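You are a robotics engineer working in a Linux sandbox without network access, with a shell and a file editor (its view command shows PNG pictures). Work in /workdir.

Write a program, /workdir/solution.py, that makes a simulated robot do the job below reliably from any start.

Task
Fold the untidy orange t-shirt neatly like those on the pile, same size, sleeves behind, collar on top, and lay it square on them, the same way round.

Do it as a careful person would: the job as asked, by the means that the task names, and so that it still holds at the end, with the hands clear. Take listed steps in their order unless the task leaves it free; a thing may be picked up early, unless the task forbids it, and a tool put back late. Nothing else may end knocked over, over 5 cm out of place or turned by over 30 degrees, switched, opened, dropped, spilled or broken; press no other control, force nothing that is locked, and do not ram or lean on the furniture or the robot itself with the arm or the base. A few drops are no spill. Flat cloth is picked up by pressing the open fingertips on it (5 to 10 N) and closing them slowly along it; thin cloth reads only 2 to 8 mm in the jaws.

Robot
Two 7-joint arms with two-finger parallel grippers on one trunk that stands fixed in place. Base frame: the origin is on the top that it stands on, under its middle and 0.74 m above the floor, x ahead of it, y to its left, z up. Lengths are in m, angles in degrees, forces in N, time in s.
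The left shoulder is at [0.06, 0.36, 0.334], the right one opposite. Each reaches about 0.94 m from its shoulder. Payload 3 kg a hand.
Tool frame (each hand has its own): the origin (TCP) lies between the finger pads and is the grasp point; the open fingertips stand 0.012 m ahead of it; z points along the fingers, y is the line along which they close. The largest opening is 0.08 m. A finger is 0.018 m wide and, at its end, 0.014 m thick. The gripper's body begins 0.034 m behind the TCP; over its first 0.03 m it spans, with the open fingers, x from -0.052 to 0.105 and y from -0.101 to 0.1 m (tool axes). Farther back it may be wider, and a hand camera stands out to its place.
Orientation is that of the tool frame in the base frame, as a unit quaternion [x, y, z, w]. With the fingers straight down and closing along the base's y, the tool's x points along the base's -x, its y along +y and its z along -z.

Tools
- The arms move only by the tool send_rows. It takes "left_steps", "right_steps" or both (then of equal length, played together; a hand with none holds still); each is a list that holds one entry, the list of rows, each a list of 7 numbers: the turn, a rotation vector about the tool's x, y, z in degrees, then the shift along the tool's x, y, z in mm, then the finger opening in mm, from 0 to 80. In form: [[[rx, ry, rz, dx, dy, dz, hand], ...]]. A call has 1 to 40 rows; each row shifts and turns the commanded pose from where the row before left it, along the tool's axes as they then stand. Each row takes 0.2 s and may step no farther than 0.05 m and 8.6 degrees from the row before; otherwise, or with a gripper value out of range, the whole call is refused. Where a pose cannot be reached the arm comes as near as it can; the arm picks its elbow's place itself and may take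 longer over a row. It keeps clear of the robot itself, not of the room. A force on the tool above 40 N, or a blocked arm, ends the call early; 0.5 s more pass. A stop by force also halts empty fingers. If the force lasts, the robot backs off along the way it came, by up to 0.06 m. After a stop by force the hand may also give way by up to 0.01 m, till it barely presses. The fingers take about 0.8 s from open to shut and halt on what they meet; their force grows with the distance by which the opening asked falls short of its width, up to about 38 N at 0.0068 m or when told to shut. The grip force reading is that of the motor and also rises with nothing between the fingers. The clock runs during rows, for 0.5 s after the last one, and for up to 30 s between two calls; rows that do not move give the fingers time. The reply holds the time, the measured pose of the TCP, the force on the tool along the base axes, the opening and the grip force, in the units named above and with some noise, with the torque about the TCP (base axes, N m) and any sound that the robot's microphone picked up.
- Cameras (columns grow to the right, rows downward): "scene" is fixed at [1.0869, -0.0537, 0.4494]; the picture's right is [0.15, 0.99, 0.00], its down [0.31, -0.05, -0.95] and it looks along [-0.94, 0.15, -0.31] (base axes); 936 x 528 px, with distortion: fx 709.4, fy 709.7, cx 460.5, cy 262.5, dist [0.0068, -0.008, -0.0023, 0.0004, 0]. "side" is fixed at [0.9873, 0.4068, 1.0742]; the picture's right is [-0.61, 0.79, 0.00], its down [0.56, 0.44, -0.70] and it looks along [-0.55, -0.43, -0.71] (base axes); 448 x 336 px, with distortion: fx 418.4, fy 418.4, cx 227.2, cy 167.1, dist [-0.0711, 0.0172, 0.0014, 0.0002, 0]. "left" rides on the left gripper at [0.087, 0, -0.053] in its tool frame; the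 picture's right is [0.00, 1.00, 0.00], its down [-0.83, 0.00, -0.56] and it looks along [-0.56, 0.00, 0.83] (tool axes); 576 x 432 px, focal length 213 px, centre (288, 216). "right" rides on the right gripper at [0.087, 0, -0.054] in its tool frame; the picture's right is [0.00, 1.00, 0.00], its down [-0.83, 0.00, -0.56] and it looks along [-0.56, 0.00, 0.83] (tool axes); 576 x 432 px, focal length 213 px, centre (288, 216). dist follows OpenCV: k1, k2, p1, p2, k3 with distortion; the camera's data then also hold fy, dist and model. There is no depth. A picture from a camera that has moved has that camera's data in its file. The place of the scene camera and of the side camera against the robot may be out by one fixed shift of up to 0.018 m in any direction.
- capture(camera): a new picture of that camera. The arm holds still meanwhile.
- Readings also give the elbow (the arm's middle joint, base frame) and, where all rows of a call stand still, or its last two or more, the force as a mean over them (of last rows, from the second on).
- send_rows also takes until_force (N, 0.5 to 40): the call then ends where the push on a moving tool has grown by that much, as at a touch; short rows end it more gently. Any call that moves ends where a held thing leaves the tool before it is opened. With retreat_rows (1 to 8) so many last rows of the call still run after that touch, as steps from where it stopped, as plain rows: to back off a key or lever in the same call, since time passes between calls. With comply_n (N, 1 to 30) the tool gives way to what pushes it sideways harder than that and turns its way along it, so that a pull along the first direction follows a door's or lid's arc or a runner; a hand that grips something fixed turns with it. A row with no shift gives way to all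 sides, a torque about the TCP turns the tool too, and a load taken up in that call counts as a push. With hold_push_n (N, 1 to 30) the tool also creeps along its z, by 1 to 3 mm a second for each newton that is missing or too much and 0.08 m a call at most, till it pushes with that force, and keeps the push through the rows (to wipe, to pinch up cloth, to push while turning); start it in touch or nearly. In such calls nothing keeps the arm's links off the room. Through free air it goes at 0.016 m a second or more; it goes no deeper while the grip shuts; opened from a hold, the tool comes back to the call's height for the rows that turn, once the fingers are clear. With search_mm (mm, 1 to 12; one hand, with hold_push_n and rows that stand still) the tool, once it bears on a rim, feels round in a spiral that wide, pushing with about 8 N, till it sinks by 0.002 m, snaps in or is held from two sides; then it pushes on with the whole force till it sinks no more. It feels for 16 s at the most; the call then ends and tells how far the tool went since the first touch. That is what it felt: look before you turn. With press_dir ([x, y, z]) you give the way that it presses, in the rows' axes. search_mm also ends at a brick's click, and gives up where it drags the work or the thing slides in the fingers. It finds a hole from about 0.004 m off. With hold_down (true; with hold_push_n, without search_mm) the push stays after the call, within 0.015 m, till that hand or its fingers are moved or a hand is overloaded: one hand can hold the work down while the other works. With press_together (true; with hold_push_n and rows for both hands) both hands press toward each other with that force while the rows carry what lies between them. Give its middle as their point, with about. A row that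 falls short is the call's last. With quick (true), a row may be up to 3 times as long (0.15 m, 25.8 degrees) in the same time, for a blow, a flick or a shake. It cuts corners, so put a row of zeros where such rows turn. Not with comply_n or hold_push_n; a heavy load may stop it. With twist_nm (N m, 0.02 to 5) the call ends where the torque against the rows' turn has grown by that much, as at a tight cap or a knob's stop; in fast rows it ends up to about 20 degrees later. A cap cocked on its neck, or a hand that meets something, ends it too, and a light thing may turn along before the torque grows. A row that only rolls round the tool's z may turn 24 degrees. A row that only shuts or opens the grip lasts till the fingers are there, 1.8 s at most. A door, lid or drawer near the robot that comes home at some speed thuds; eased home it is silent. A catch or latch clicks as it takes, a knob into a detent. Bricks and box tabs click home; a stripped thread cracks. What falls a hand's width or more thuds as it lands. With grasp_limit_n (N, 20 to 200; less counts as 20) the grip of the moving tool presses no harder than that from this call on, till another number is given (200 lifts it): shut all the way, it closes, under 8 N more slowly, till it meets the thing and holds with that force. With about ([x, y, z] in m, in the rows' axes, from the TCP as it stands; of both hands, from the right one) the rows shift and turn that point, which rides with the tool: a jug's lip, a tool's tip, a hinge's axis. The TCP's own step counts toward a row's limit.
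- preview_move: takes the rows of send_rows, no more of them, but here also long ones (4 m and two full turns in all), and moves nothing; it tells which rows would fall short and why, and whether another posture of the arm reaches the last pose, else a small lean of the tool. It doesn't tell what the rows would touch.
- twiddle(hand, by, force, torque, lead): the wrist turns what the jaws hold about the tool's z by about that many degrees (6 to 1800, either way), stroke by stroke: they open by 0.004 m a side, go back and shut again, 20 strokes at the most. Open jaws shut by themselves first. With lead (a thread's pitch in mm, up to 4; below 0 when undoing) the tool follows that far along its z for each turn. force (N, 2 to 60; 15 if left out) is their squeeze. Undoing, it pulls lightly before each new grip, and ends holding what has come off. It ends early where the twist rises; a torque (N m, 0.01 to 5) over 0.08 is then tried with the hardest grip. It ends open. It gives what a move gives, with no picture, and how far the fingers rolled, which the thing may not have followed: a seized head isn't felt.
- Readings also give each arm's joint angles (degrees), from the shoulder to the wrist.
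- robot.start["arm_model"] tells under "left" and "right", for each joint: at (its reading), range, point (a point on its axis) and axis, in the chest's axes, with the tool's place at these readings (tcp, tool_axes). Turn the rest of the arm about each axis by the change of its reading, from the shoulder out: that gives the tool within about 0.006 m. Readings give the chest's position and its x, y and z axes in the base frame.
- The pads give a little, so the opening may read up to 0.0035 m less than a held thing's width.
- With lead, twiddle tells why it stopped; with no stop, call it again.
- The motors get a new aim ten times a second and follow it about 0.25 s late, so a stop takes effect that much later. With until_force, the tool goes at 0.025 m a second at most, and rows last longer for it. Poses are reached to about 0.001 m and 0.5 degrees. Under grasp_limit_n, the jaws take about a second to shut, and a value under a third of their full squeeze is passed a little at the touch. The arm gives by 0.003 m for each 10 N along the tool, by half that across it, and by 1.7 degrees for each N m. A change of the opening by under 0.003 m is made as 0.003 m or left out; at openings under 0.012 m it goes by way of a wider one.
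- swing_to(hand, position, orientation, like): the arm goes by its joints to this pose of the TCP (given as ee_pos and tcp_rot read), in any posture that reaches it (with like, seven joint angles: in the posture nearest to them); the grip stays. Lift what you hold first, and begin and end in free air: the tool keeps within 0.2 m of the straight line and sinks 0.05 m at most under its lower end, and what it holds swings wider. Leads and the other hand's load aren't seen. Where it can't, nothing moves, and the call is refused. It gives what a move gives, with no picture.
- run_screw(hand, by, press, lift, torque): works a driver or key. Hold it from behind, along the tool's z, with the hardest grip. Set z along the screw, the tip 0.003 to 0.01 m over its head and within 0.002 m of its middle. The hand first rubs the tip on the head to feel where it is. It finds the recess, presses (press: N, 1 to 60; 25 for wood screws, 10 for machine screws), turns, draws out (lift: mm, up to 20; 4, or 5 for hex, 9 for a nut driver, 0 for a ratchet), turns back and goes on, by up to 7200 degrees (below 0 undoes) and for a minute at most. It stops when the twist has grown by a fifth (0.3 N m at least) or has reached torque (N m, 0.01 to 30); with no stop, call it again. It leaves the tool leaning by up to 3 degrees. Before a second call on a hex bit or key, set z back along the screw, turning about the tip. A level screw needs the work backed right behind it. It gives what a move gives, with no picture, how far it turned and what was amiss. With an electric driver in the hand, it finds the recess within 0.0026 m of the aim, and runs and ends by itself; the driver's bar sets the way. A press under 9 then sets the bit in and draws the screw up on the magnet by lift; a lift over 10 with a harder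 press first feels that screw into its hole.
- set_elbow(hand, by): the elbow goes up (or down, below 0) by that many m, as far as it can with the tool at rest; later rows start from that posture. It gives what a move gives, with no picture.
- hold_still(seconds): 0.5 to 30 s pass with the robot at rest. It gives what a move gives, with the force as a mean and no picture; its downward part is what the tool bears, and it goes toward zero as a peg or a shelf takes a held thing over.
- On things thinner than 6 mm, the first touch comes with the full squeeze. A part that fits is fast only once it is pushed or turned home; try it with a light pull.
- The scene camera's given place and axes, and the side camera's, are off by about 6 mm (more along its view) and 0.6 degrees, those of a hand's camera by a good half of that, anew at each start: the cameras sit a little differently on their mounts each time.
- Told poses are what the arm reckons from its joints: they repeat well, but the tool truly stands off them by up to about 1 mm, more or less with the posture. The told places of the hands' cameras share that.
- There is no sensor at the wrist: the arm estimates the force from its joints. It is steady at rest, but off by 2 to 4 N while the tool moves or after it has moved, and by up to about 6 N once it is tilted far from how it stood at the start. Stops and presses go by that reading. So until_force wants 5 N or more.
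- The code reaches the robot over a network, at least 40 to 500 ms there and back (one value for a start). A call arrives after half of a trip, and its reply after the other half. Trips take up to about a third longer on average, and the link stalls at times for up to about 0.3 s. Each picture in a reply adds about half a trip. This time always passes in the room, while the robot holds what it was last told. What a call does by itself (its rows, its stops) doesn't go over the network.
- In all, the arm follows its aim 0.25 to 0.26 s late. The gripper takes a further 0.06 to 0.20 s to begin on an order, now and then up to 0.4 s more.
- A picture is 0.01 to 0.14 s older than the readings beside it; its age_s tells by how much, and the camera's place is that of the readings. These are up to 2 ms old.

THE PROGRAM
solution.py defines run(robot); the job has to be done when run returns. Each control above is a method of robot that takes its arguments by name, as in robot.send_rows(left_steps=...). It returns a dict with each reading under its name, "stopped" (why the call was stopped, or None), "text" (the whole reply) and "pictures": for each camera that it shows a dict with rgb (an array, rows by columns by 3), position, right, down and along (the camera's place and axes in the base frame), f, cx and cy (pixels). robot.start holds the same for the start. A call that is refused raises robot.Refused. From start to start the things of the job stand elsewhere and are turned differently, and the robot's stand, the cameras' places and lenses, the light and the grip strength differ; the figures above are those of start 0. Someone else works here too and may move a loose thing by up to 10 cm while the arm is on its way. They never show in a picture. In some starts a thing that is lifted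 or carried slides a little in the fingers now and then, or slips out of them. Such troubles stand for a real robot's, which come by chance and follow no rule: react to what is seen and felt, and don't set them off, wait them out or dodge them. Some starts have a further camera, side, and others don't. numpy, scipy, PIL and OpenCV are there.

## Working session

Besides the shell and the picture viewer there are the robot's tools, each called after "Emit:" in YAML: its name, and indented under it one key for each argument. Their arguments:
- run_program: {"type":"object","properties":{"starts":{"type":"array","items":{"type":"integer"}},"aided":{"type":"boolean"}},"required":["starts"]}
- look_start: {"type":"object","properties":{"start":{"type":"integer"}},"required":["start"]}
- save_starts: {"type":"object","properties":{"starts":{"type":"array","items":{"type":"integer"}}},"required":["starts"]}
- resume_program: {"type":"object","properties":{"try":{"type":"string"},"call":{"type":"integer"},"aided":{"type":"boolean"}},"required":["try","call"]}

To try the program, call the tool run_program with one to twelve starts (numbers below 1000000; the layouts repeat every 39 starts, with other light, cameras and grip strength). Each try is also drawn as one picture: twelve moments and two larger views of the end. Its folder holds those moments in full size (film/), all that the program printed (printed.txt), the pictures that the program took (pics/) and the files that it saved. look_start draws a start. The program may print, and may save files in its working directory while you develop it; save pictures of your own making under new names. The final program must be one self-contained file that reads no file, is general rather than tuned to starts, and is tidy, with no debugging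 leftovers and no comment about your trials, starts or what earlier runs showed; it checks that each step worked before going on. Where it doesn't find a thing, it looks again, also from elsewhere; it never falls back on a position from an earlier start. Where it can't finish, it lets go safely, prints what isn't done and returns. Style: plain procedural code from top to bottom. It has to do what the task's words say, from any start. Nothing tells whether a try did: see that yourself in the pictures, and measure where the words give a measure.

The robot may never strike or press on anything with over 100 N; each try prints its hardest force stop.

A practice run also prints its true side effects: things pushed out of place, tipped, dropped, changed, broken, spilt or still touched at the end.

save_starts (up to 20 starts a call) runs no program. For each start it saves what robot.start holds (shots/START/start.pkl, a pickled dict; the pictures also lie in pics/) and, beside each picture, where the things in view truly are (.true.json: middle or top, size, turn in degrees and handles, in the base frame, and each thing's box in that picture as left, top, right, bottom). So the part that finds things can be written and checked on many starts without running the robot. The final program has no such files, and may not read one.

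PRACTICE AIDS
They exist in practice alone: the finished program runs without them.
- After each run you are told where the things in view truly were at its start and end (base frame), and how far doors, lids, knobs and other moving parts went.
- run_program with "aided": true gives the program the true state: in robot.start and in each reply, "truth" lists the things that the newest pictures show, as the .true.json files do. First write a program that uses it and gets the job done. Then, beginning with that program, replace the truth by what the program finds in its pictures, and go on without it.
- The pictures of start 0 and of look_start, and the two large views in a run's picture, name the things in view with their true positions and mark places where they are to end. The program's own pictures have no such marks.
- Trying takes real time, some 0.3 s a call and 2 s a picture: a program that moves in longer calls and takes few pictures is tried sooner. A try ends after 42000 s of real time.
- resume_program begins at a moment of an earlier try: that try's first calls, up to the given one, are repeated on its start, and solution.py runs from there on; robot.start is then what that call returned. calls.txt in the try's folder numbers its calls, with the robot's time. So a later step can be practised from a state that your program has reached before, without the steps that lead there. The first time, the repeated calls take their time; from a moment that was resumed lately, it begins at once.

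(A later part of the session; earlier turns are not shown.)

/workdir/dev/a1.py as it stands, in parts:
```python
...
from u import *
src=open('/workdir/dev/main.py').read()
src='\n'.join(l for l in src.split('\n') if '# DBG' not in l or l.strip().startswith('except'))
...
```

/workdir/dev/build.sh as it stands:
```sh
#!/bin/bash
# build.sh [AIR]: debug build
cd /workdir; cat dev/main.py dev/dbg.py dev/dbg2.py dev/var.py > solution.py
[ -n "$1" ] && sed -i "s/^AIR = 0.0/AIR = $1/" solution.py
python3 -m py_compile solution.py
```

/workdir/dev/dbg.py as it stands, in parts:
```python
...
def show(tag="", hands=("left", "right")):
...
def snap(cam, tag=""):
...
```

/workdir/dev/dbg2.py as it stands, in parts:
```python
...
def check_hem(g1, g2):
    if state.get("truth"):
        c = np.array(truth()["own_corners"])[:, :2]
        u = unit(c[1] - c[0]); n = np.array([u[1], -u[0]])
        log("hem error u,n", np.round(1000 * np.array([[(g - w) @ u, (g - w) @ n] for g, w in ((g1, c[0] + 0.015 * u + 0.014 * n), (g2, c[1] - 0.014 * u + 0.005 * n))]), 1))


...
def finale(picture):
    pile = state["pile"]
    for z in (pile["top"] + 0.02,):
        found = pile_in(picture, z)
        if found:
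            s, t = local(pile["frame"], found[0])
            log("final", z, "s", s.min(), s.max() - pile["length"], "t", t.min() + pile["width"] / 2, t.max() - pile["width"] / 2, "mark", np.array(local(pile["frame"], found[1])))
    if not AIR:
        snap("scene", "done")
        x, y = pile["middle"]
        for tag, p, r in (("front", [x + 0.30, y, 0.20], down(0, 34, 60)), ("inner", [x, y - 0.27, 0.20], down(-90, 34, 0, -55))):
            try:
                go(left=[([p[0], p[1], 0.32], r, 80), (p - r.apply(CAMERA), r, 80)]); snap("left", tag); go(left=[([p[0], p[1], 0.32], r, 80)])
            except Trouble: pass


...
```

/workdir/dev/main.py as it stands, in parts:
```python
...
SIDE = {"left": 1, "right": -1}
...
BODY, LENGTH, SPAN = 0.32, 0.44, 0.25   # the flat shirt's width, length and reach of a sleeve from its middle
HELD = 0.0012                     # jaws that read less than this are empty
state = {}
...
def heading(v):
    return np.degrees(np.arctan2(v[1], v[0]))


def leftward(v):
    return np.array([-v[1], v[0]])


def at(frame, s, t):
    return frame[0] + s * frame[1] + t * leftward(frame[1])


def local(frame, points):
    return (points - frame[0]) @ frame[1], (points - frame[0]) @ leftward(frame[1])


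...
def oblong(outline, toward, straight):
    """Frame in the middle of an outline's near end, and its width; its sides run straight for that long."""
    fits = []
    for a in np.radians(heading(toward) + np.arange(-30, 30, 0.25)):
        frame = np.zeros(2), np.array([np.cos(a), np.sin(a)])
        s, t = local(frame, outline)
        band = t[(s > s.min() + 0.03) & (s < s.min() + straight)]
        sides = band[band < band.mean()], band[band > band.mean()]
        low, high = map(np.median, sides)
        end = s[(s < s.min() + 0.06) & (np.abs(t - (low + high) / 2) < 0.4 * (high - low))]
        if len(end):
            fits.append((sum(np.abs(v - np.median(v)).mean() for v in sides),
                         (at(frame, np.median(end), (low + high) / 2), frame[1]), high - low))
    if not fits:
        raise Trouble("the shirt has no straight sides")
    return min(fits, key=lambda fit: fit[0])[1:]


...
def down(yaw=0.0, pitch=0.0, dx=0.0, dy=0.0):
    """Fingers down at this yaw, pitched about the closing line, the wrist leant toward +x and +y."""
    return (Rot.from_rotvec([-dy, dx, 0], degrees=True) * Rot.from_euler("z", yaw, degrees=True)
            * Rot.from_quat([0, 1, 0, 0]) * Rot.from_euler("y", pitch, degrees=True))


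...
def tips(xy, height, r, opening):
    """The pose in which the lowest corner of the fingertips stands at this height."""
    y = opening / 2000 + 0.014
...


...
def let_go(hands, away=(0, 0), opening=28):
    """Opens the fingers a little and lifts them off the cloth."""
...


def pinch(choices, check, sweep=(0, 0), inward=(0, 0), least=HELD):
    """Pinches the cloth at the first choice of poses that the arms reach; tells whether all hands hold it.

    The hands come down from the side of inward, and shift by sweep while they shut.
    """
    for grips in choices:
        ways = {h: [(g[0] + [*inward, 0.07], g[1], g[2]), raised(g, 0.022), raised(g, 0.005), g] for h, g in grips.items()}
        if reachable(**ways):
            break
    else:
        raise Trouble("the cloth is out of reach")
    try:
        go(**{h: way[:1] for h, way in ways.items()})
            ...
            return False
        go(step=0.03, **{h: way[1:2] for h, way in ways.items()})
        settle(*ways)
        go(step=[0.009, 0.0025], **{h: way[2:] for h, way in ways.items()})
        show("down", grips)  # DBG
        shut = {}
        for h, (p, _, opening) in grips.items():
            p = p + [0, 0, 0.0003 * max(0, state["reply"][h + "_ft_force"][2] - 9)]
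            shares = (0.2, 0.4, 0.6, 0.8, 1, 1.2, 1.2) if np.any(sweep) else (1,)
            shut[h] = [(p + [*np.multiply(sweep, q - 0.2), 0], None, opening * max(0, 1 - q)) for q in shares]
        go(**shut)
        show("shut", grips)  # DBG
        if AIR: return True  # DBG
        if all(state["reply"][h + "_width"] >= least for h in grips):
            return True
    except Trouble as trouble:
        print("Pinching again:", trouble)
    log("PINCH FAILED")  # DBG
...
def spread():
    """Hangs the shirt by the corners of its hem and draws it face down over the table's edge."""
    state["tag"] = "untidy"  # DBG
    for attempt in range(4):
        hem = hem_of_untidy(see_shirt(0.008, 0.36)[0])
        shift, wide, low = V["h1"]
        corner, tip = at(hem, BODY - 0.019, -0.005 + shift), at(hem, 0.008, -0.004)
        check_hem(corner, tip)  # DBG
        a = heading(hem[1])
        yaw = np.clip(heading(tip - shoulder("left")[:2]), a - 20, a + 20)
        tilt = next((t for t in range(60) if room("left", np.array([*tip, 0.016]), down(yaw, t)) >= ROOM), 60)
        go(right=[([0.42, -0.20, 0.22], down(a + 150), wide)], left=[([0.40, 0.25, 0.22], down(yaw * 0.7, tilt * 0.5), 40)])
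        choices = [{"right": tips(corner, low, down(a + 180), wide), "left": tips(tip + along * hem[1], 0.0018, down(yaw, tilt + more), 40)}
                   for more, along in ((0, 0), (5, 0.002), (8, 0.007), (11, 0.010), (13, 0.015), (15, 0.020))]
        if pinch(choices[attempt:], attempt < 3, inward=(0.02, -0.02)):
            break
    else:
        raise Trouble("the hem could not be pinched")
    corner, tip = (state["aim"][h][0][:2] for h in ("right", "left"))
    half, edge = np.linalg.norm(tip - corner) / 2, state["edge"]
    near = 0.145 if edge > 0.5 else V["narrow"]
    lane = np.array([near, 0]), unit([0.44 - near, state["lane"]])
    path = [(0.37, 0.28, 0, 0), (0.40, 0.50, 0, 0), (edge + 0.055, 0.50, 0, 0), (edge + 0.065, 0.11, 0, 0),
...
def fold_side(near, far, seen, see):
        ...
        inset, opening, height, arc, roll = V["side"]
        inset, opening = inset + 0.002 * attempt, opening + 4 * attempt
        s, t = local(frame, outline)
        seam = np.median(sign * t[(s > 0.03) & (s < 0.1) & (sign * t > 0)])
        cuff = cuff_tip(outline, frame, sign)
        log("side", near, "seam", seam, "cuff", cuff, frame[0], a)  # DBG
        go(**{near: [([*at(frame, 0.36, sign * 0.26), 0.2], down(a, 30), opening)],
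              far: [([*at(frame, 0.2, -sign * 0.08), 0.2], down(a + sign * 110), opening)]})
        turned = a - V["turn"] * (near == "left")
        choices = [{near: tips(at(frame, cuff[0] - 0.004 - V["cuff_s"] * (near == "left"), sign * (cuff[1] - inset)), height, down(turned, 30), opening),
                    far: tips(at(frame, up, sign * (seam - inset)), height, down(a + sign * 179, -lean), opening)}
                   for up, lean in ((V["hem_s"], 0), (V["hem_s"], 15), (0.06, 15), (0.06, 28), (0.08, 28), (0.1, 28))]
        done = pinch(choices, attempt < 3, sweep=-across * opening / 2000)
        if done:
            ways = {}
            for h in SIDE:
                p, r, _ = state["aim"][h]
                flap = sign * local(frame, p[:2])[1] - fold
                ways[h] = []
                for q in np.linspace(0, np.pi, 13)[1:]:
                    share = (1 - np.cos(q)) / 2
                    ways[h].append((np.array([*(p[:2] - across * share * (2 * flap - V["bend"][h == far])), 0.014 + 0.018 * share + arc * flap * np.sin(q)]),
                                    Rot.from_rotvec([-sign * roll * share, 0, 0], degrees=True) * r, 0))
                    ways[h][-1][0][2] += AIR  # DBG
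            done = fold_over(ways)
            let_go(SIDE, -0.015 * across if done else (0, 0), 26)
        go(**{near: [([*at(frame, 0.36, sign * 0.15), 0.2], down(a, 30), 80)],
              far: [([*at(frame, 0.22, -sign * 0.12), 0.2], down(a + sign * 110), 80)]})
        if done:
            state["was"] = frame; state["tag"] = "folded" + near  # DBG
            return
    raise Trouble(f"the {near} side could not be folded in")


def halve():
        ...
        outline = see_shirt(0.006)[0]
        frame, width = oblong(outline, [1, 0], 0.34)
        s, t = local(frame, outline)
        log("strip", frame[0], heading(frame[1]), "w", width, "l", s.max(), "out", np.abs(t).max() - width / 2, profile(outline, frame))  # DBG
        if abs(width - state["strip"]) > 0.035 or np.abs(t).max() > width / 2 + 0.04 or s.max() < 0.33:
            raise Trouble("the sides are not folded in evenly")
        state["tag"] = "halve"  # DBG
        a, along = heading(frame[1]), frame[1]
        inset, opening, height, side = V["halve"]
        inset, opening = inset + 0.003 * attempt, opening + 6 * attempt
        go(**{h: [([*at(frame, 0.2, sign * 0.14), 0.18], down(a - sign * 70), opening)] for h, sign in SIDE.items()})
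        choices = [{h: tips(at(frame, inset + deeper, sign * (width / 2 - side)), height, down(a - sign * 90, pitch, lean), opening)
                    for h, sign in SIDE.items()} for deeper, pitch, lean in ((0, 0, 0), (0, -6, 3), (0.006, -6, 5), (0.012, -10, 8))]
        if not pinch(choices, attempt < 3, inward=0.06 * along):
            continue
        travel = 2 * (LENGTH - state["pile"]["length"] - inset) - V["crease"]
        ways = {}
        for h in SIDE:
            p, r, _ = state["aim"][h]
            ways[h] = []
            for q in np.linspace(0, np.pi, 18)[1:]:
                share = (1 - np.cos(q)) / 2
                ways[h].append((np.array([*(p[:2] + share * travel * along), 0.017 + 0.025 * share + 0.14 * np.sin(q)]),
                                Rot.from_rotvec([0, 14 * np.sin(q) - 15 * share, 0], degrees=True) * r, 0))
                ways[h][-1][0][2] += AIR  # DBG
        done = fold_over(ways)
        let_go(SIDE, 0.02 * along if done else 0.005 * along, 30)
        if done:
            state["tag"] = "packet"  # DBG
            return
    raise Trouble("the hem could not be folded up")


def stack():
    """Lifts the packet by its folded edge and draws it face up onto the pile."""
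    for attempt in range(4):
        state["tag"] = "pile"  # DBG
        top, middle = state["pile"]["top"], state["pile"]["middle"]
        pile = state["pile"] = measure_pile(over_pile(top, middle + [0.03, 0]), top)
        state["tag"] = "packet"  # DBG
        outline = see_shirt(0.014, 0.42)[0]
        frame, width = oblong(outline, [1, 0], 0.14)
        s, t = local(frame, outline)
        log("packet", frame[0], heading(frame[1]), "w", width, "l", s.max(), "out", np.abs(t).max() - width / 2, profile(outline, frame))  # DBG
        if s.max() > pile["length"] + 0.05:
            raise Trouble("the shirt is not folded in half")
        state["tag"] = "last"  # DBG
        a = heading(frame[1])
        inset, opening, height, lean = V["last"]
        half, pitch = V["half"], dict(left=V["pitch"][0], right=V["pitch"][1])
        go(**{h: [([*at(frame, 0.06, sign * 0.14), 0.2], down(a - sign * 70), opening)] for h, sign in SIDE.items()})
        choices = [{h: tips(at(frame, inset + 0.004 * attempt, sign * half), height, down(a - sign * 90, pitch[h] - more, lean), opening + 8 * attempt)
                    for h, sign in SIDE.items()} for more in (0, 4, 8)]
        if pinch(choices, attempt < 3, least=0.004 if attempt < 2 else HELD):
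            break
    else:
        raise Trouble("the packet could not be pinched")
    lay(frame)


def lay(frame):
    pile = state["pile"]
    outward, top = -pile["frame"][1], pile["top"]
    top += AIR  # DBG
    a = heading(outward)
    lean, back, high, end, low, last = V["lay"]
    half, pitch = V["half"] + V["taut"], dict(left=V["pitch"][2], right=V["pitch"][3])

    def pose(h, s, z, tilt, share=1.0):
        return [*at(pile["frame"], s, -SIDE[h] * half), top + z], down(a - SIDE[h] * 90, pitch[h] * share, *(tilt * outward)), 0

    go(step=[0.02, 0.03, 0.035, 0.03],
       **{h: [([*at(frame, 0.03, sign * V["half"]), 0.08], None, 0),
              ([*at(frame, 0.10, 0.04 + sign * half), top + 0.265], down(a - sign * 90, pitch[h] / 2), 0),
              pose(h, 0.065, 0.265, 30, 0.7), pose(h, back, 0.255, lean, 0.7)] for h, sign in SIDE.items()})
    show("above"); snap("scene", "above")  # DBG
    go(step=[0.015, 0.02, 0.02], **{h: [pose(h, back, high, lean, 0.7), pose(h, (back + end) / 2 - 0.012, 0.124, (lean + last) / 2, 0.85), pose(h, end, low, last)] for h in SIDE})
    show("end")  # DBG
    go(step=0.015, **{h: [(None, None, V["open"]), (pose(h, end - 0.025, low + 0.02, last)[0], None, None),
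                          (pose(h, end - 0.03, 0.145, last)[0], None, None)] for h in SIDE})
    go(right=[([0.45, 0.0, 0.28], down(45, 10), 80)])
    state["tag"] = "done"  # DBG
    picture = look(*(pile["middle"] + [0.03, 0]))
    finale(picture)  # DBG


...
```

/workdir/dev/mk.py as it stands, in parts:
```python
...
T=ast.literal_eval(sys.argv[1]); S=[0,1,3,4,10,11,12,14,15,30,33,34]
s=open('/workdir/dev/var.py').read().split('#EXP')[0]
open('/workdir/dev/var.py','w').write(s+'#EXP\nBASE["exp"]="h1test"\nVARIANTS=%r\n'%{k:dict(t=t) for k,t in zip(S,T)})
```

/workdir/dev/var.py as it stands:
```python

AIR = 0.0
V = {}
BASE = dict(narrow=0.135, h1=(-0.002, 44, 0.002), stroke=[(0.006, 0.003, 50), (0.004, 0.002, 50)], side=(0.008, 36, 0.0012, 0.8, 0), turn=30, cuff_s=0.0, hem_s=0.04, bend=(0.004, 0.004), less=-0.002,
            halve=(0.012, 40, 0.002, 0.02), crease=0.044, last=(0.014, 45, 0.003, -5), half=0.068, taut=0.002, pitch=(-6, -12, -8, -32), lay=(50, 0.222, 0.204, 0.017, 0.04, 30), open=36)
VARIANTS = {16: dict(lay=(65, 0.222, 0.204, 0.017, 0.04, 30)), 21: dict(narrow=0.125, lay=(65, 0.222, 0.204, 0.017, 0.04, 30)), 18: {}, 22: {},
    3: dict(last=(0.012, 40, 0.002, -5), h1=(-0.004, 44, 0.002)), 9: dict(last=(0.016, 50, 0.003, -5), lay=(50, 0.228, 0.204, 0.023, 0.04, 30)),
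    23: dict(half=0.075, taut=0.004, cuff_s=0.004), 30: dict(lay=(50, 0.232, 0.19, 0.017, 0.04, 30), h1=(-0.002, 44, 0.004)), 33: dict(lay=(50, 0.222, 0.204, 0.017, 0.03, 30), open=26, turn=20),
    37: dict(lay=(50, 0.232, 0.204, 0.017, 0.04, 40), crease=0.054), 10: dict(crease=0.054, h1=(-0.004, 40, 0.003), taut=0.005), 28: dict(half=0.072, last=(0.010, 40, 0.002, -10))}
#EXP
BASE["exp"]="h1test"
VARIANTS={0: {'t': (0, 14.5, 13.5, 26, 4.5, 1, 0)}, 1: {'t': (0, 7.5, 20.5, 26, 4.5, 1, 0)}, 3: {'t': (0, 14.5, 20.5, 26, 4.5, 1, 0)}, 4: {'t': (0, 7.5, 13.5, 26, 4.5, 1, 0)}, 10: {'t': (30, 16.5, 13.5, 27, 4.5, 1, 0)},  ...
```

```bash
cd /workdir; cp dev/main.py keep/main_016.py; python3 - <<'EOF'
p='/workdir/dev/main.py'
s=open(p).read()
def rep(a,b,n=1):
    global s
    assert s.count(a)>=1,a
    s=s.replace(a,b) if n==0 else s.replace(a,b,n)
rep('''def leftward(v):''','''def way_at(degrees):
    return np.array([np.cos(np.radians(degrees)), np.sin(np.radians(degrees))])


def leftward(v):''')
rep('''    for a in np.radians(heading(toward) + np.arange(-30, 30, 0.25)):
        frame = np.zeros(2), np.array([np.cos(a), np.sin(a)])''','''    for a in heading(toward) + np.arange(-30, 30, 0.25):
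        frame = np.zeros(2), way_at(a)''')
rep('''def pinch(choices, check, sweep=(0, 0), inward=(0, 0), least=HELD):
    """Pinches the cloth at the first choice of poses that the arms reach; tells whether all hands hold it.

    The hands come down from the side of inward, and shift by sweep while they shut.
    """''','''def pinch(choices, sweeps, check, inward=(0, 0), least=HELD):
    """Pinches the cloth at the first choice of poses that the arms reach; tells whether all hands hold it.

    The hands come down from the side of inward. One that is named in sweeps moves that way while it shuts,
    so that its leading finger stands still on the cloth and the other one gathers the edge up against it.
    """''')
rep('''            shares = (0.2, 0.4, 0.6, 0.8, 1, 1.2, 1.2) if np.any(sweep) else (1,)
            shut[h] = [(p + [*np.multiply(sweep, q - 0.2), 0], None, opening * max(0, 1 - q)) for q in shares]''','''            sweep = np.array([*sweeps.get(h, (0, 0)), 0]) * opening / 2000
            shut[h] = [(p + sweep * (q - 0.2), None, opening * max(0, 1 - q)) for q in (0.2, 0.4, 0.6, 0.8, 1, 1.2, 1.2)]
            if h not in sweeps: shut[h] = [(p, None, 0)] * (7 if sweeps else 1)  # DBG''')
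# spread
rep('''        shift, wide, low = V["h1"]
        corner, tip = at(hem, BODY - 0.019, -0.005 + shift), at(hem, 0.008, -0.004)
        check_hem(corner, tip)  # DBG
        a = heading(hem[1])
''','''        slant, wide, low = V["h1"]
        corner, tip = at(hem, BODY - 0.0175, -0.002), at(hem, 0.008, -0.004)
        check_hem(corner, tip)  # DBG
        a = heading(hem[1])
        sweep = way_at(a + 90 + slant)
''')
rep('''"right": tips(corner, low, down(a + 180), wide)''','''"right": tips(corner - sweep * wide / 2000, low, down(a + 180 + slant), wide)''')
rep('''if pinch(choices[attempt:], attempt < 3, inward=(0.02, -0.02)):''','''if pinch(choices[attempt:], {"right": sweep}, attempt < 3, inward=(0.02, -0.02)):''')
# side
rep('''        turned = a - V["turn"] * (near == "left")
        choices = [{near: tips(at(frame, cuff[0] - 0.004 - V["cuff_s"] * (near == "left"), sign * (cuff[1] - inset)), height, down(turned, 30), opening),''','''        turned = a - sign * V["turn"][near == "left"]
        sweeps = {near: way_at(turned - sign * 90), far: -across}
        choices = [{near: tips(at(frame, cuff[0] - 0.004, sign * (cuff[1] - inset)), height, down(turned, 30), opening),''')
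rep('''done = pinch(choices, attempt < 3, sweep=-across * opening / 2000)''','''done = pinch(choices, sweeps, attempt < 3)''')
rep('''let_go(SIDE, -0.015 * across if done else (0, 0), 26)''','''let_go(SIDE, -V["away"] * across if done else (0, 0), 26)''')
# halve
rep('''        inset, opening, height, side = V["halve"]
''','''        inset, opening, height, side, sweep = V["halve"]
''')
rep('''        if not pinch(choices, attempt < 3, inward=0.06 * along):
            continue
        travel = 2 * (LENGTH - state["pile"]["length"] - inset) - V["crease"]''','''        if not pinch(choices, dict.fromkeys(SIDE, along) if sweep else {}, attempt < 3, inward=0.06 * along):
            continue
        travel = 2 * (LENGTH - state["pile"]["length"] - local(frame, state["aim"]["left"][0][:2])[0]) - V["crease"]''')
rep('''let_go(SIDE, 0.02 * along if done else 0.005 * along, 30)''','''let_go(SIDE, V["away2"] * along if done else 0.005 * along, 30)''')
# last
rep('''        inset, opening, height, lean = V["last"]''','''        inset, opening, height, lean, sweep = V["last"]''')
rep('''if pinch(choices, attempt < 3, least=0.004 if attempt < 2 else HELD):''','''if pinch(choices, dict.fromkeys(SIDE, frame[1]) if sweep else {}, attempt < 3, least=0.004 if attempt < 2 else HELD):''')
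rep('''    lean, back, high, end, low, last = V["lay"]
''','''    lean, back, high, end, low, last = V["lay"]
    held = local(frame, state["aim"]["left"][0][:2])[0]
    high, end = high - held, end + held
''')
rep('''show("above"); snap("scene", "above")  # DBG''','''show("above"); snap("scene", "above"); snap("left", "above"); snap("right", "above")  # DBG''')
open(p,'w').write(s)
p='/workdir/dev/dbg2.py'
s=open(p).read()
rep('''(("front", [x + 0.30, y, 0.20], down(0, 34, 60)), ("inner", [x, y - 0.27, 0.20], down(-90, 34, 0, -55)))''','''(("inner", [x, y - 0.27, 0.20], down(-90, 34, 0, -55)),)''')
rep('''c[0] + 0.015 * u + 0.014 * n''','''c[0] + 0.0135 * u + 0.017 * n''')
open(p,'w').write(s)
open('/workdir/dev/var.py','w').write('''
AIR = 0.0
V = {}
BASE = dict(narrow=0.135, h1=(35, 27, 0.0045), stroke=[(0.006, 0.003, 50), (0.004, 0.002, 50)], side=(0.008, 36, 0.0012, 0.8, 0), turn=(30, 30), hem_s=0.04, bend=(0.010, 0.002), away=0.0, less=-0.002,
            halve=(0.008, 36, 0.002, 0.02, 1), crease=0.036, away2=0.02, last=(0.007, 30, 0.003, -5, 1), half=0.068, taut=0.002, pitch=(-9, -13, -9, -32), lay=(50, 0.222, 0.216, 0.005, 0.04, 30), open=36)
A = dict(away=0.015, bend=(0.018, 0.002), turn=(0, 30))
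B = dict(away=0.0, bend=(0.010, 0.002), turn=(0, 30))
C = dict(away=0.005, bend=(0.012, 0.002))
SYM = dict(halve=(0.012, 40, 0.002, 0.02, 0), crease=0.044)
far = (65, 0.222, 0.216, 0.005, 0.04, 30)
VARIANTS = {16: dict(lay=far), 21: dict(A, narrow=0.125, lay=far, last=(0.012, 40, 0.002, -5, 0)), 18: dict(B), 22: dict(C, away2=0.005),
    3: dict(A, last=(0.004, 24, 0.002, -5, 1)), 9: dict(B, last=(0.011, 38, 0.003, -5, 1), **SYM), 23: dict(C, last=(0.004, 24, 0.002, -10, 1), away2=0.005), 30: dict(last=(0.011, 38, 0.002, -10, 1), h1=(50, 28, 0.0045), away2=0.0),
    33: dict(A, last=(0.008, 32, 0.002, -5, 0), **SYM), 37: dict(B, half=0.06, h1=(50, 28, 0.0045), halve=(0.005, 30, 0.002, 0.02, 1)), 10: dict(C, last=(0.007, 30, 0.002, -12, 1), taut=0.005, halve=(0.008, 36, 0.002, 0.03, 1)), 28: dict(half=0.074, last=(0.007, 30, 0.002, 0, 1), halve=(0.008, 36, 0.003, 0.012, 1))}
''')
EOF
dev/build.sh 0.03; grep -n '"inward"\|def let_go' -A4 dev/main.py | head
```

```text
315:def let_go(hands, away=(0, 0), opening=28):
316-    """Opens the fingers a little and lifts them off the cloth."""
317-    ways = {h: [(None, None, opening)] + [(state["aim"][h][0] + [*away, z], None, None) for z in (0.015, 0.06)] for h in hands}
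318-    go(step=0.015, **ways)
319-
```

Emit:
run_program:
  starts: [16,21,18,22,3,9,23,30,33,37,10,28]
  aided: true

```text
start 16: the program ran to its end; ended at 161 s after 85 calls; force stops 0; side effects: none; picture: runs/019_start16/film.png
truly, at the start (base frame, m): orange t-shirt middle [0.239, 0.05, 0.006], its own corners (two of the hem, then the upper outer ends) [[0.203, -0.001, 0.013], [0.232, 0.32, 0.013], [0.214, 0.036, 0.017], [0.315, 0.017, 0.021]], the middle of its top edge [0.144, -0.111, 0.002], 60% lying open; folded orange t-shirt middle [0.273, 0.482, 0.052], turned 90.0 degrees; folded orange t-shirt middle [0.26, 0.483, 0.031], turned 91.0 degrees; folded orange t-shirt middle [0.269, 0.48, 0.01], turned 89.0 degrees
truly, at the end (base frame, m): orange t-shirt middle [0.239, 0.05, 0.006], its own corners (two of the hem, then the upper outer ends) [[0.203, -0.001, 0.013], [0.232, 0.32, 0.013], [0.214, 0.036, 0.017], [0.315, 0.017, 0.021]], the middle of its top edge [0.144, -0.111, 0.002], 60% lying open; folded orange t-shirt middle [0.273, 0.482, 0.052], turned 90.0 degrees; folded orange t-shirt middle [0.26, 0.483, 0.031], turned 91.0 degrees; folded orange t-shirt middle [0.269, 0.48, 0.01], turned 89.0 degrees
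The shirt lies folded on the pile.

start 21: the program ran to its end; ended at 191 s after 96 calls; force stops 0; side effects: none; picture: runs/019_start21/film.png
truly, at the start (base frame, m): orange t-shirt middle [0.225, 0.024, 0.006], its own corners (two of the hem, then the upper outer ends) [[0.222, -0.038, 0.013], [0.073, 0.247, 0.013], [0.211, -0.001, 0.017], [0.306, 0.037, 0.021]], the middle of its top edge [0.231, -0.163, 0.002], 60% lying open; folded orange t-shirt middle [0.273, 0.482, 0.052], turned 90.0 degrees; folded orange t-shirt middle [0.26, 0.483, 0.031], turned 91.0 degrees; folded orange t-shirt middle [0.269, 0.48, 0.01], turned 89.0 degrees
truly, at the end (base frame, m): orange t-shirt middle [0.225, 0.024, 0.006], its own corners (two of the hem, then the upper outer ends) [[0.222, -0.038, 0.013], [0.073, 0.247, 0.013], [0.211, -0.001, 0.017], [0.306, 0.037, 0.021]], the middle of its top edge [0.231, -0.163, 0.002], 60% lying open; folded orange t-shirt middle [0.273, 0.482, 0.052], turned 90.0 degrees; folded orange t-shirt middle [0.26, 0.483, 0.031], turned 91.0 degrees; folded orange t-shirt middle [0.269, 0.48, 0.01], turned 89.0 degrees
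Pinching again: stopped in row 2 (left hand): the arm was blocked (arm near the other arm); the commanded pose is now the measured one
The shirt lies folded on the pile.

start 18: the program ran to its end; ended at 160 s after 87 calls; force stops 0; side effects: none; picture: runs/019_start18/film.png
truly, at the start (base frame, m): orange t-shirt middle [0.305, -0.117, 0.006], its own corners (two of the hem, then the upper outer ends) [[0.292, -0.178, 0.013], [0.187, 0.126, 0.013], [0.287, -0.14, 0.017], [0.387, -0.117, 0.021]], the middle of its top edge [0.283, -0.303, 0.002], 60% lying open; folded orange t-shirt middle [0.323, 0.332, 0.052], turned 90.0 degrees; folded orange t-shirt middle [0.31, 0.333, 0.031], turned 91.0 degrees
truly, at the end (base frame, m): orange t-shirt middle [0.305, -0.117, 0.006], its own corners (two of the hem, then the upper outer ends) [[0.292, -0.178, 0.013], [0.187, 0.126, 0.013], [0.287, -0.14, 0.017], [0.387, -0.117, 0.021]], the middle of its top edge [0.283, -0.303, 0.002], 60% lying open; folded orange t-shirt middle [0.323, 0.332, 0.052], turned 90.0 degrees; folded orange t-shirt middle [0.31, 0.333, 0.031], turned 91.0 degrees; folded orange t-shirt middle [0.319, 0.33, 0.01], turned 89.0 degrees
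The shirt lies folded on the pile.

start 22: the program ran to its end; ended at 179 s after 85 calls; force stops 0; side effects: none; picture: runs/019_start22/film.png
truly, at the start (base frame, m): orange t-shirt middle [0.275, -0.073, 0.006], its own corners (two of the hem, then the upper outer ends) [[0.265, -0.134, 0.013], [0.148, 0.166, 0.013], [0.258, -0.096, 0.017], [0.357, -0.069, 0.021]], the middle of its top edge [0.261, -0.26, 0.002], 60% lying open; folded orange t-shirt middle [0.323, 0.382, 0.052], turned 90.0 degrees; folded orange t-shirt middle [0.31, 0.383, 0.031], turned 91.0 degrees; folded orange t-shirt middle [0.319, 0.38, 0.01], turned 89.0 degrees
truly, at the end (base frame, m): orange t-shirt middle [0.275, -0.073, 0.006], its own corners (two of the hem, then the upper outer ends) [[0.265, -0.134, 0.013], [0.148, 0.166, 0.013], [0.258, -0.096, 0.017], [0.357, -0.069, 0.021]], the middle of its top edge [0.261, -0.26, 0.002], 60% lying open; folded orange t-shirt middle [0.323, 0.382, 0.052], turned 90.0 degrees; folded orange t-shirt middle [0.31, 0.383, 0.031], turned 91.0 degrees; folded orange t-shirt middle [0.319, 0.38, 0.01], turned 89.0 degrees
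The shirt lies folded on the pile.

start 3: the program ran to its end; ended at 183 s after 96 calls; force stops 0; side effects: none; picture: runs/019_start3/film.png
truly, at the start (base frame, m): orange t-shirt middle [0.251, -0.003, 0.006], its own corners (two of the hem, then the upper outer ends) [[0.229, -0.061, 0.013], [0.176, 0.256, 0.013], [0.23, -0.023, 0.017], [0.333, -0.016, 0.021]], the middle of its top edge [0.199, -0.183, 0.002], 60% lying open; folded orange t-shirt middle [0.323, 0.432, 0.052], turned 90.0 degrees; folded orange t-shirt middle [0.31, 0.433, 0.031], turned 91.0 degrees; folded orange t-shirt middle [0.319, 0.43, 0.01], turned 89.0 degrees
truly, at the end (base frame, m): orange t-shirt middle [0.251, -0.003, 0.006], its own corners (two of the hem, then the upper outer ends) [[0.229, -0.061, 0.013], [0.176, 0.256, 0.013], [0.23, -0.023, 0.017], [0.333, -0.016, 0.021]], the middle of its top edge [0.199, -0.183, 0.002], 60% lying open; folded orange t-shirt middle [0.323, 0.432, 0.052], turned 90.0 degrees; folded orange t-shirt middle [0.31, 0.433, 0.031], turned 91.0 degrees; folded orange t-shirt middle [0.319, 0.43, 0.01], turned 89.0 degrees
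Pinching again: stopped in row 1 (left hand): the arm was blocked (arm near the other arm); the commanded pose is now the measured one
The shirt lies folded on the pile.

start 9: the program ran to its end; ended at 157 s after 85 calls; force stops 0; side effects: none; picture: runs/019_start9/film.png
truly, at the start (base frame, m): orange t-shirt middle [0.247, -0.031, 0.006], its own corners (two of the hem, then the upper outer ends) [[0.241, -0.093, 0.013], [0.103, 0.198, 0.013], [0.232, -0.055, 0.017], [0.328, -0.021, 0.021]], the middle of its top edge [0.245, -0.218, 0.002], 60% lying open; folded orange t-shirt middle [0.323, 0.432, 0.052], turned 90.0 degrees; folded orange t-shirt middle [0.31, 0.433, 0.031], turned 91.0 degrees; folded orange t-shirt middle [0.319, 0.43, 0.01], turned 89.0 degrees
truly, at the end (base frame, m): orange t-shirt middle [0.247, -0.031, 0.006], its own corners (two of the hem, then the upper outer ends) [[0.241, -0.093, 0.013], [0.103, 0.198, 0.013], [0.232, -0.055, 0.017], [0.328, -0.021, 0.021]], the middle of its top edge [0.245, -0.218, 0.002], 60% lying open; folded orange t-shirt middle [0.323, 0.432, 0.052], turned 90.0 degrees; folded orange t-shirt middle [0.31, 0.433, 0.031], turned 91.0 degrees; folded orange t-shirt middle [0.319, 0.43, 0.01], turned 89.0 degrees
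The shirt lies folded on the pile.

start 23: the program ran to its end; ended at 185 s after 85 calls; force stops 0; side effects: none; picture: runs/019_start23/film.png
truly, at the start (base frame, m): orange t-shirt middle [0.275, -0.041, 0.006], its own corners (two of the hem, then the upper outer ends) [[0.23, -0.084, 0.013], [0.319, 0.225, 0.013], [0.248, -0.05, 0.017], [0.343, -0.088, 0.021]], the middle of its top edge [0.151, -0.181, 0.002], 60% lying open; folded orange t-shirt middle [0.323, 0.432, 0.052], turned 90.0 degrees; folded orange t-shirt middle [0.31, 0.433, 0.031], turned 91.0 degrees; folded orange t-shirt middle [0.319, 0.43, 0.01], turned 89.0 degrees
truly, at the end (base frame, m): orange t-shirt middle [0.275, -0.041, 0.006], its own corners (two of the hem, then the upper outer ends) [[0.23, -0.084, 0.013], [0.319, 0.225, 0.013], [0.248, -0.05, 0.017], [0.343, -0.088, 0.021]], the middle of its top edge [0.151, -0.181, 0.002], 60% lying open; folded orange t-shirt middle [0.323, 0.432, 0.052], turned 90.0 degrees; folded orange t-shirt middle [0.31, 0.433, 0.031], turned 91.0 degrees; folded orange t-shirt middle [0.319, 0.43, 0.01], turned 89.0 degrees
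The shirt lies folded on the pile.

start 30: the program ran to its end; ended at 157 s after 85 calls; force stops 0; side effects: none; picture: runs/019_start30/film.png
truly, at the start (base frame, m): orange t-shirt middle [0.326, 0.023, 0.006], its own corners (two of the hem, then the upper outer ends) [[0.301, -0.034, 0.013], [0.265, 0.286, 0.013], [0.304, 0.004, 0.017], [0.406, 0.005, 0.021]], the middle of its top edge [0.264, -0.154, 0.002], 60% lying open; folded orange t-shirt middle [0.323, 0.432, 0.052], turned 90.0 degrees; folded orange t-shirt middle [0.31, 0.433, 0.031], turned 91.0 degrees; folded orange t-shirt middle [0.319, 0.43, 0.01], turned 89.0 degrees
truly, at the end (base frame, m): orange t-shirt middle [0.326, 0.023, 0.006], its own corners (two of the hem, then the upper outer ends) [[0.301, -0.034, 0.013], [0.265, 0.286, 0.013], [0.304, 0.004, 0.017], [0.406, 0.005, 0.021]], the middle of its top edge [0.264, -0.154, 0.002], 60% lying open; folded orange t-shirt middle [0.323, 0.432, 0.052], turned 90.0 degrees; folded orange t-shirt middle [0.319, 0.43, 0.01], turned 89.0 degrees
The shirt lies folded on the pile.

start 33: the program ran to its end; ended at 151 s after 77 calls; force stops 0; side effects: none; picture: runs/019_start33/film.png
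truly, at the start (base frame, m): orange t-shirt middle [0.307, 0.033, 0.006], its own corners (two of the hem, then the upper outer ends) [[0.281, -0.023, 0.013], [0.248, 0.297, 0.013], [0.285, 0.015, 0.017], [0.387, 0.015, 0.021]], the middle of its top edge [0.243, -0.143, 0.002], 60% lying open; folded orange t-shirt middle [0.323, 0.432, 0.052], turned 90.0 degrees; folded orange t-shirt middle [0.31, 0.433, 0.031], turned 91.0 degrees; folded orange t-shirt middle [0.319, 0.43, 0.01], turned 89.0 degrees
truly, at the end (base frame, m): orange t-shirt middle [0.307, 0.033, 0.006], its own corners (two of the hem, then the upper outer ends) [[0.281, -0.023, 0.013], [0.248, 0.297, 0.013], [0.285, 0.015, 0.017], [0.387, 0.015, 0.021]], the middle of its top edge [0.243, -0.143, 0.002], 60% lying open; folded orange t-shirt middle [0.319, 0.43, 0.01], turned 89.0 degrees; folded orange t-shirt middle [0.323, 0.432, 0.052], turned 90.0 degrees; folded orange t-shirt middle [0.31, 0.433, 0.031], turned 91.0 degrees; folding chart middle [-0.11, 0.1, 0.098], turned 90.0 degrees
Not done: stopped in row 1 (left hand): the arm was blocked (arm near the other arm); the commanded pose is now the measured one

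start 37: the program ran to its end; ended at 155 s after 85 calls; force stops 0; side effects: none; picture: runs/019_start37/film.png
truly, at the start (base frame, m): orange t-shirt middle [0.311, 0.019, 0.006], its own corners (two of the hem, then the upper outer ends) [[0.29, -0.04, 0.013], [0.232, 0.277, 0.013], [0.291, -0.001, 0.017], [0.393, 0.007, 0.021]], the middle of its top edge [0.262, -0.162, 0.002], 61% lying open; folded orange t-shirt middle [0.323, 0.432, 0.052], turned 90.0 degrees; folded orange t-shirt middle [0.31, 0.433, 0.031], turned 91.0 degrees; folded orange t-shirt middle [0.319, 0.43, 0.01], turned 89.0 degrees
truly, at the end (base frame, m): orange t-shirt middle [0.311, 0.019, 0.006], its own corners (two of the hem, then the upper outer ends) [[0.29, -0.04, 0.013], [0.232, 0.277, 0.013], [0.291, -0.001, 0.017], [0.393, 0.007, 0.021]], the middle of its top edge [0.262, -0.162, 0.002], 61% lying open; folded orange t-shirt middle [0.323, 0.432, 0.052], turned 90.0 degrees; folded orange t-shirt middle [0.31, 0.433, 0.031], turned 91.0 degrees; folded orange t-shirt middle [0.319, 0.43, 0.01], turned 89.0 degrees
The shirt lies folded on the pile.

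start 10: the program ran to its end; ended at 162 s after 77 calls; force stops 0; side effects: none; picture: runs/019_start10/film.png
truly, at the start (base frame, m): orange t-shirt middle [0.331, -0.025, 0.006], its own corners (two of the hem, then the upper outer ends) [[0.305, -0.082, 0.013], [0.272, 0.238, 0.013], [0.309, -0.043, 0.017], [0.411, -0.043, 0.021]], the middle of its top edge [0.268, -0.201, 0.002], 60% lying open; folded orange t-shirt middle [0.323, 0.432, 0.052], turned 90.0 degrees; folded orange t-shirt middle [0.31, 0.433, 0.031], turned 91.0 degrees; folded orange t-shirt middle [0.319, 0.43, 0.01], turned 89.0 degrees
truly, at the end (base frame, m): orange t-shirt middle [0.331, -0.025, 0.006], its own corners (two of the hem, then the upper outer ends) [[0.305, -0.082, 0.013], [0.272, 0.238, 0.013], [0.309, -0.043, 0.017], [0.411, -0.043, 0.021]], the middle of its top edge [0.268, -0.201, 0.002], 60% lying open; folded orange t-shirt middle [0.323, 0.432, 0.052], turned 90.0 degrees; folded orange t-shirt middle [0.31, 0.433, 0.031], turned 91.0 degrees; folded orange t-shirt middle [0.319, 0.43, 0.01], turned 89.0 degrees
Not done: a pose is out of reach

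start 28: the program ran to its end; ended at 163 s after 85 calls; force stops 0; side effects: none; picture: runs/019_start28/film.png
truly, at the start (base frame, m): orange t-shirt middle [0.249, -0.083, 0.006], its own corners (two of the hem, then the upper outer ends) [[0.215, -0.134, 0.013], [0.235, 0.187, 0.013], [0.224, -0.097, 0.017], [0.326, -0.114, 0.021]], the middle of its top edge [0.158, -0.246, 0.002], 60% lying open
truly, at the end (base frame, m): orange t-shirt middle [0.249, -0.083, 0.006], its own corners (two of the hem, then the upper outer ends) [[0.215, -0.134, 0.013], [0.235, 0.187, 0.013], [0.224, -0.097, 0.017], [0.326, -0.114, 0.021]], the middle of its top edge [0.158, -0.246, 0.002], 60% lying open; folded orange t-shirt middle [0.323, 0.382, 0.052], turned 90.0 degrees; folded orange t-shirt middle [0.31, 0.383, 0.031], turned 91.0 degrees; folded orange t-shirt middle [0.319, 0.38, 0.01], turned 89.0 degrees
The shirt lies folded on the pile.
```

```bash
cd /workdir; for k in 21 3 33 10; do echo == $k; grep -B8 -A4 '# STOP' runs/019_start$k/log.txt | grep -v truth | cut -c1-220; grep -A6 'NOT DONE' runs/019_start$k/log.txt | cut -c1-160; done; grep -h preview runs/019_*/log.txt | cut -c1-150 | sort | uniq -c
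```

```text
== 21
    l [0.118, 0.0703, 0.0435] e [-0.0, -0.1, -0.5] F [-0.3, -0.2, 0.2] w 0.0 16.9 [48, 10, 16, 168, -52, 3, 26]
    r [0.1183, -0.0702, 0.0442] e [0.3, 0.2, 0.2] F [-1.6, -0.4, -0.9] w 0.0 17.4 [75, 8, 0, 172, -10, 0, -4]
# over t=133.6 real=400 
    l [0.4772, 0.0706, 0.071] e [0.4, 0.2, -1.0] F [0.2, 0.6, -0.1] w 0.0 17.2 [48, 22, -14, 141, -26, 7, -29]
    r [0.4773, -0.07, 0.0733] e [0.5, 0.4, 1.3] F [-0.3, 1.7, -0.2] w 0.0 16.6 [45, 21, -12, 141, -33, 8, -24]
pile [0.381, 0.4808] 179.9927 w 0.1792 l 0.215 z 0.056 mark [0.0656, 0.0007]
packet [0.307, 0.0] 0.0 w 0.1808 l 0.225 out 0.0 [[-90, 90], [-90, 90], [-90, 90], [-90, 90]]
overlap 0.9748
# STOP t=150.1 real=455 stopped in row 2 (left hand): the arm was blocked (arm near the other arm); the commanded pose is now the measured one
    l [0.3197, 0.0682, 0.0983] e [0.7, 0.2, 28.1] F [-0.3, 0.3, 0.4] w 0.0398 0.2 [37, 4, 15, 163, 21, 3, -60]
    r [0.3193, -0.0677, 0.101] e [0.3, 0.3, 30.4] F [-1.1, 1.7, -0.6] w 0.0398 0.0 [68, 5, -10, 159, 64, 4, -95]
    text: ['stopped in row 2 (left hand): the arm was blocked (arm near the other arm); the commanded pose is now the measured one']
PINCH FAILED
== 3
    l [0.1372, 0.0706, 0.0435] e [-0.8, 0.0, -0.5] F [1.5, -1.0, 0.6] w 0.0 21.3 [53, 10, 11, 169, -39, 3, 13]
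    r [0.1385, -0.0704, 0.0436] e [0.5, 0.2, -0.4] F [-1.4, 0.3, 0.6] w 0.0 22.3 [60, 9, 5, 169, -36, 2, 11]
# over t=123.2 real=417 
    l [0.498, 0.0709, 0.0708] e [0.3, 0.3, -1.2] F [0.9, -0.5, 1.1] w 0.0 21.2 [44, 23, -12, 138, -25, 8, -32]
    r [0.4979, -0.0688, 0.0726] e [0.2, 1.8, 0.6] F [-0.9, 0.4, 1.0] w 0.0 22.0 [24, 23, 6, 135, -50, 13, -14]
pile [0.431, 0.4326] -179.6752 w 0.1789 l 0.2162 z 0.056 mark [0.0664, 0.0014]
packet [0.327, 0.0] 0.0 w 0.1812 l 0.225 out 0.0 [[-90, 90], [-90, 90], [-90, 90], [-90, 90]]
overlap 0.9678
# STOP t=140.6 real=479 stopped in row 1 (left hand): the arm was blocked (arm near the other arm); the commanded pose is now the measured one
    l [0.3317, 0.0679, 0.068] e [0.7, -0.1, 20.5] F [0.5, 0.3, -0.4] w 0.0241 0.1 [36, 12, 14, 160, 19, -2, -60]
    r [0.3311, -0.0665, 0.0702] e [0.1, 1.5, 22.3] F [-0.1, 1.1, 0.6] w 0.0238 0.0 [28, 14, 28, 156, 61, -4, -97]
    text: ['stopped in row 1 (left hand): the arm was blocked (arm near the other arm); the commanded pose is now the measured one']
PINCH FAILED
== 33
# down t=148.9 real=480 
    l [0.3343, 0.0691, 0.0476] e [-0.7, 1.1, -0.2] F [1.2, -1.4, 1.7] w 0.0325 0.0 [36, 17, 14, 158, 23, -5, -64]
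    r [0.3349, -0.0687, 0.0477] e [-0.1, -0.7, -0.6] F [-0.3, 1.7, 0.8] w 0.0321 0.1 [18, 21, 36, 156, 53, -10, -93]
    text: ['the left forearm leant on something, up to 12 N']
# shut t=150.2 real=485 
    l [0.3347, 0.0683, 0.0485] e [-0.3, 0.3, 0.7] F [-0.3, -0.9, 0.1] w 0.0 24.7 [35, 17, 15, 159, 23, -6, -64]
    r [0.3348, -0.0687, 0.0477] e [-0.2, -0.7, -0.6] F [-0.1, 0.3, 0.0] w 0.0 26.7 [18, 21, 36, 156, 53, -10, -93]
    text: ['the right forearm leant on something, up to 11 N']
# STOP t=151.0 real=488 stopped in row 1 (left hand): the arm was blocked (arm near the other arm); the commanded pose is now the measured one
    l [0.3348, 0.0683, 0.0485] e [125.4, -432.2, -291.7] F [-0.4, -0.9, 0.1] w 0.0 24.1 [35, 17, 15, 159, 23, -6, -64]
    r [0.3348, -0.0687, 0.0477] e [124.3, -429.2, -292.5] F [-0.1, 0.3, 0.2] w 0.0 26.5 [18, 21, 36, 156, 53, -10, -93]
    text: ['stopped in row 1 (left hand): the arm was blocked (arm near the other arm); the commanded pose is now the measured one']
NOT DONE a - sign * 90, pitch[h] / 2), 0),
NOT DONE a - sign * 90, pitch[h] / 2), 0),
              ^^^^^^^^^^^^^^^^^^^^^^^^^^^^^^^^^^^^^^^^^^^^^^^^^^^^^^^^^^^^^^^^^^^^^^^^^^^^^^^^^^^^^^^^^^^^
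              pose(h, 0.065, 0.265, 30, 0.7), pose(h, back, 0.255, lean, 0.7)] for h, sign in SIDE.items()})
              ^^^^^^^^^^^^^^^^^^^^^^^^^^^^^^^^^^^^^^^^^^^^^^^^^^^^^^^^^^^^^^^^^^^^^^^^^^^^^^^^^^^^^^^^^^^^^^
  File "solution.py", line 179, in go
    raise Trouble(reply["stopped"] or "a pose is out of reach")
<run_path>.Trouble: stopped in row 1 (left hand): the arm was blocked (arm near the other arm); the commanded pose is now the measured one
== 10
packet [0.327, 0.0] 0.0 w 0.1796 l 0.225 out 0.0 [[-89, 89], [-89, 89], [-89, 89], [-89, 89]]
overlap 1.0
# down t=156.5 real=514 
    l [0.3339, 0.0681, 0.0514] e [-0.1, 0.1, 0.4] F [-0.9, -1.6, 1.5] w 0.0296 0.1 [-118, -18, 165, 162, -10, -14, -34]
    r [0.3336, -0.068, 0.0515] e [-0.4, 0.0, 0.1] F [1.1, 1.4, -0.3] w 0.0304 0.0 [33, 19, 18, 162, 20, -19, -62]
# shut t=158.9 real=522 
    l [0.3484, 0.0684, 0.0507] e [-0.6, 0.4, -0.3] F [-0.7, -1.7, -1.7] w 0.0 16.2 [-117, -19, 158, 159, -26, -12, -21]
    r [0.3482, -0.0678, 0.0513] e [-0.8, 0.2, -0.1] F [-1.6, -0.5, -0.9] w 0.0 17.1 [31, 20, 18, 160, 18, -18, -63]
# STOP t=162.2 real=535 
    l [0.3819, 0.0849, 0.1793] e [173.3, -420.8, -163.7] F [0.9, -2.8, -1.6] w 0.0 15.8 [-113, -14, 148, 125, -164, -33, 113]
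    r [0.3838, -0.0539, 0.1894] e [175.4, -413.6, -153.6] F [-1.3, 2.1, -1.0] w 0.0 17.3 [9, -8, 37, 155, 32, 18, -73]
    text: ['left hand out of reach, approached as far as the arm can: row 6 (row 6: joint 5, 6 at its end (1 is at the shoulder); short by 0.011 m and 1.0 degrees)']
NOT DONE ^^^^^^^^^^^^^^^^^^^^^^
NOT DONE ^^^^^^^^^^^^^^^^^^^^^^
              ([*at(frame, 0.10, 0.04 + sign * half), top + 0.265], down(a - sign * 90, pitch[h] / 2), 0),
              ^^^^^^^^^^^^^^^^^^^^^^^^^^^^^^^^^^^^^^^^^^^^^^^^^^^^^^^^^^^^^^^^^^^^^^^^^^^^^^^^^^^^^^^^^^^^
              pose(h, 0.065, 0.265, 30, 0.7), pose(h, back, 0.255, lean, 0.7)] for h, sign in SIDE.items()})
              ^^^^^^^^^^^^^^^^^^^^^^^^^^^^^^^^^^^^^^^^^^^^^^^^^^^^^^^^^^^^^^^^^^^^^^^^^^^^^^^^^^^^^^^^^^^^^^
  File "solution.py", line 179, in go
    raise Trouble(reply["stopped"] or "a pose is out of reach")
      1 preview left hand would fall short: row 13 (row 13: the arm would meet the robot's body; short by 0.004 m and 0.0 degrees; no clear posture reaches th
      1 preview right hand would fall short: row 7, 8 (row 7: the arm would meet the robot's body; short by 0.01 m and 0.0 degrees; no clear posture reaches t
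      1 preview right hand would fall short: row 8 (row 8: the arm would meet the robot's body; short by 0.004 m and 1.0 degrees; no clear posture reaches the
```

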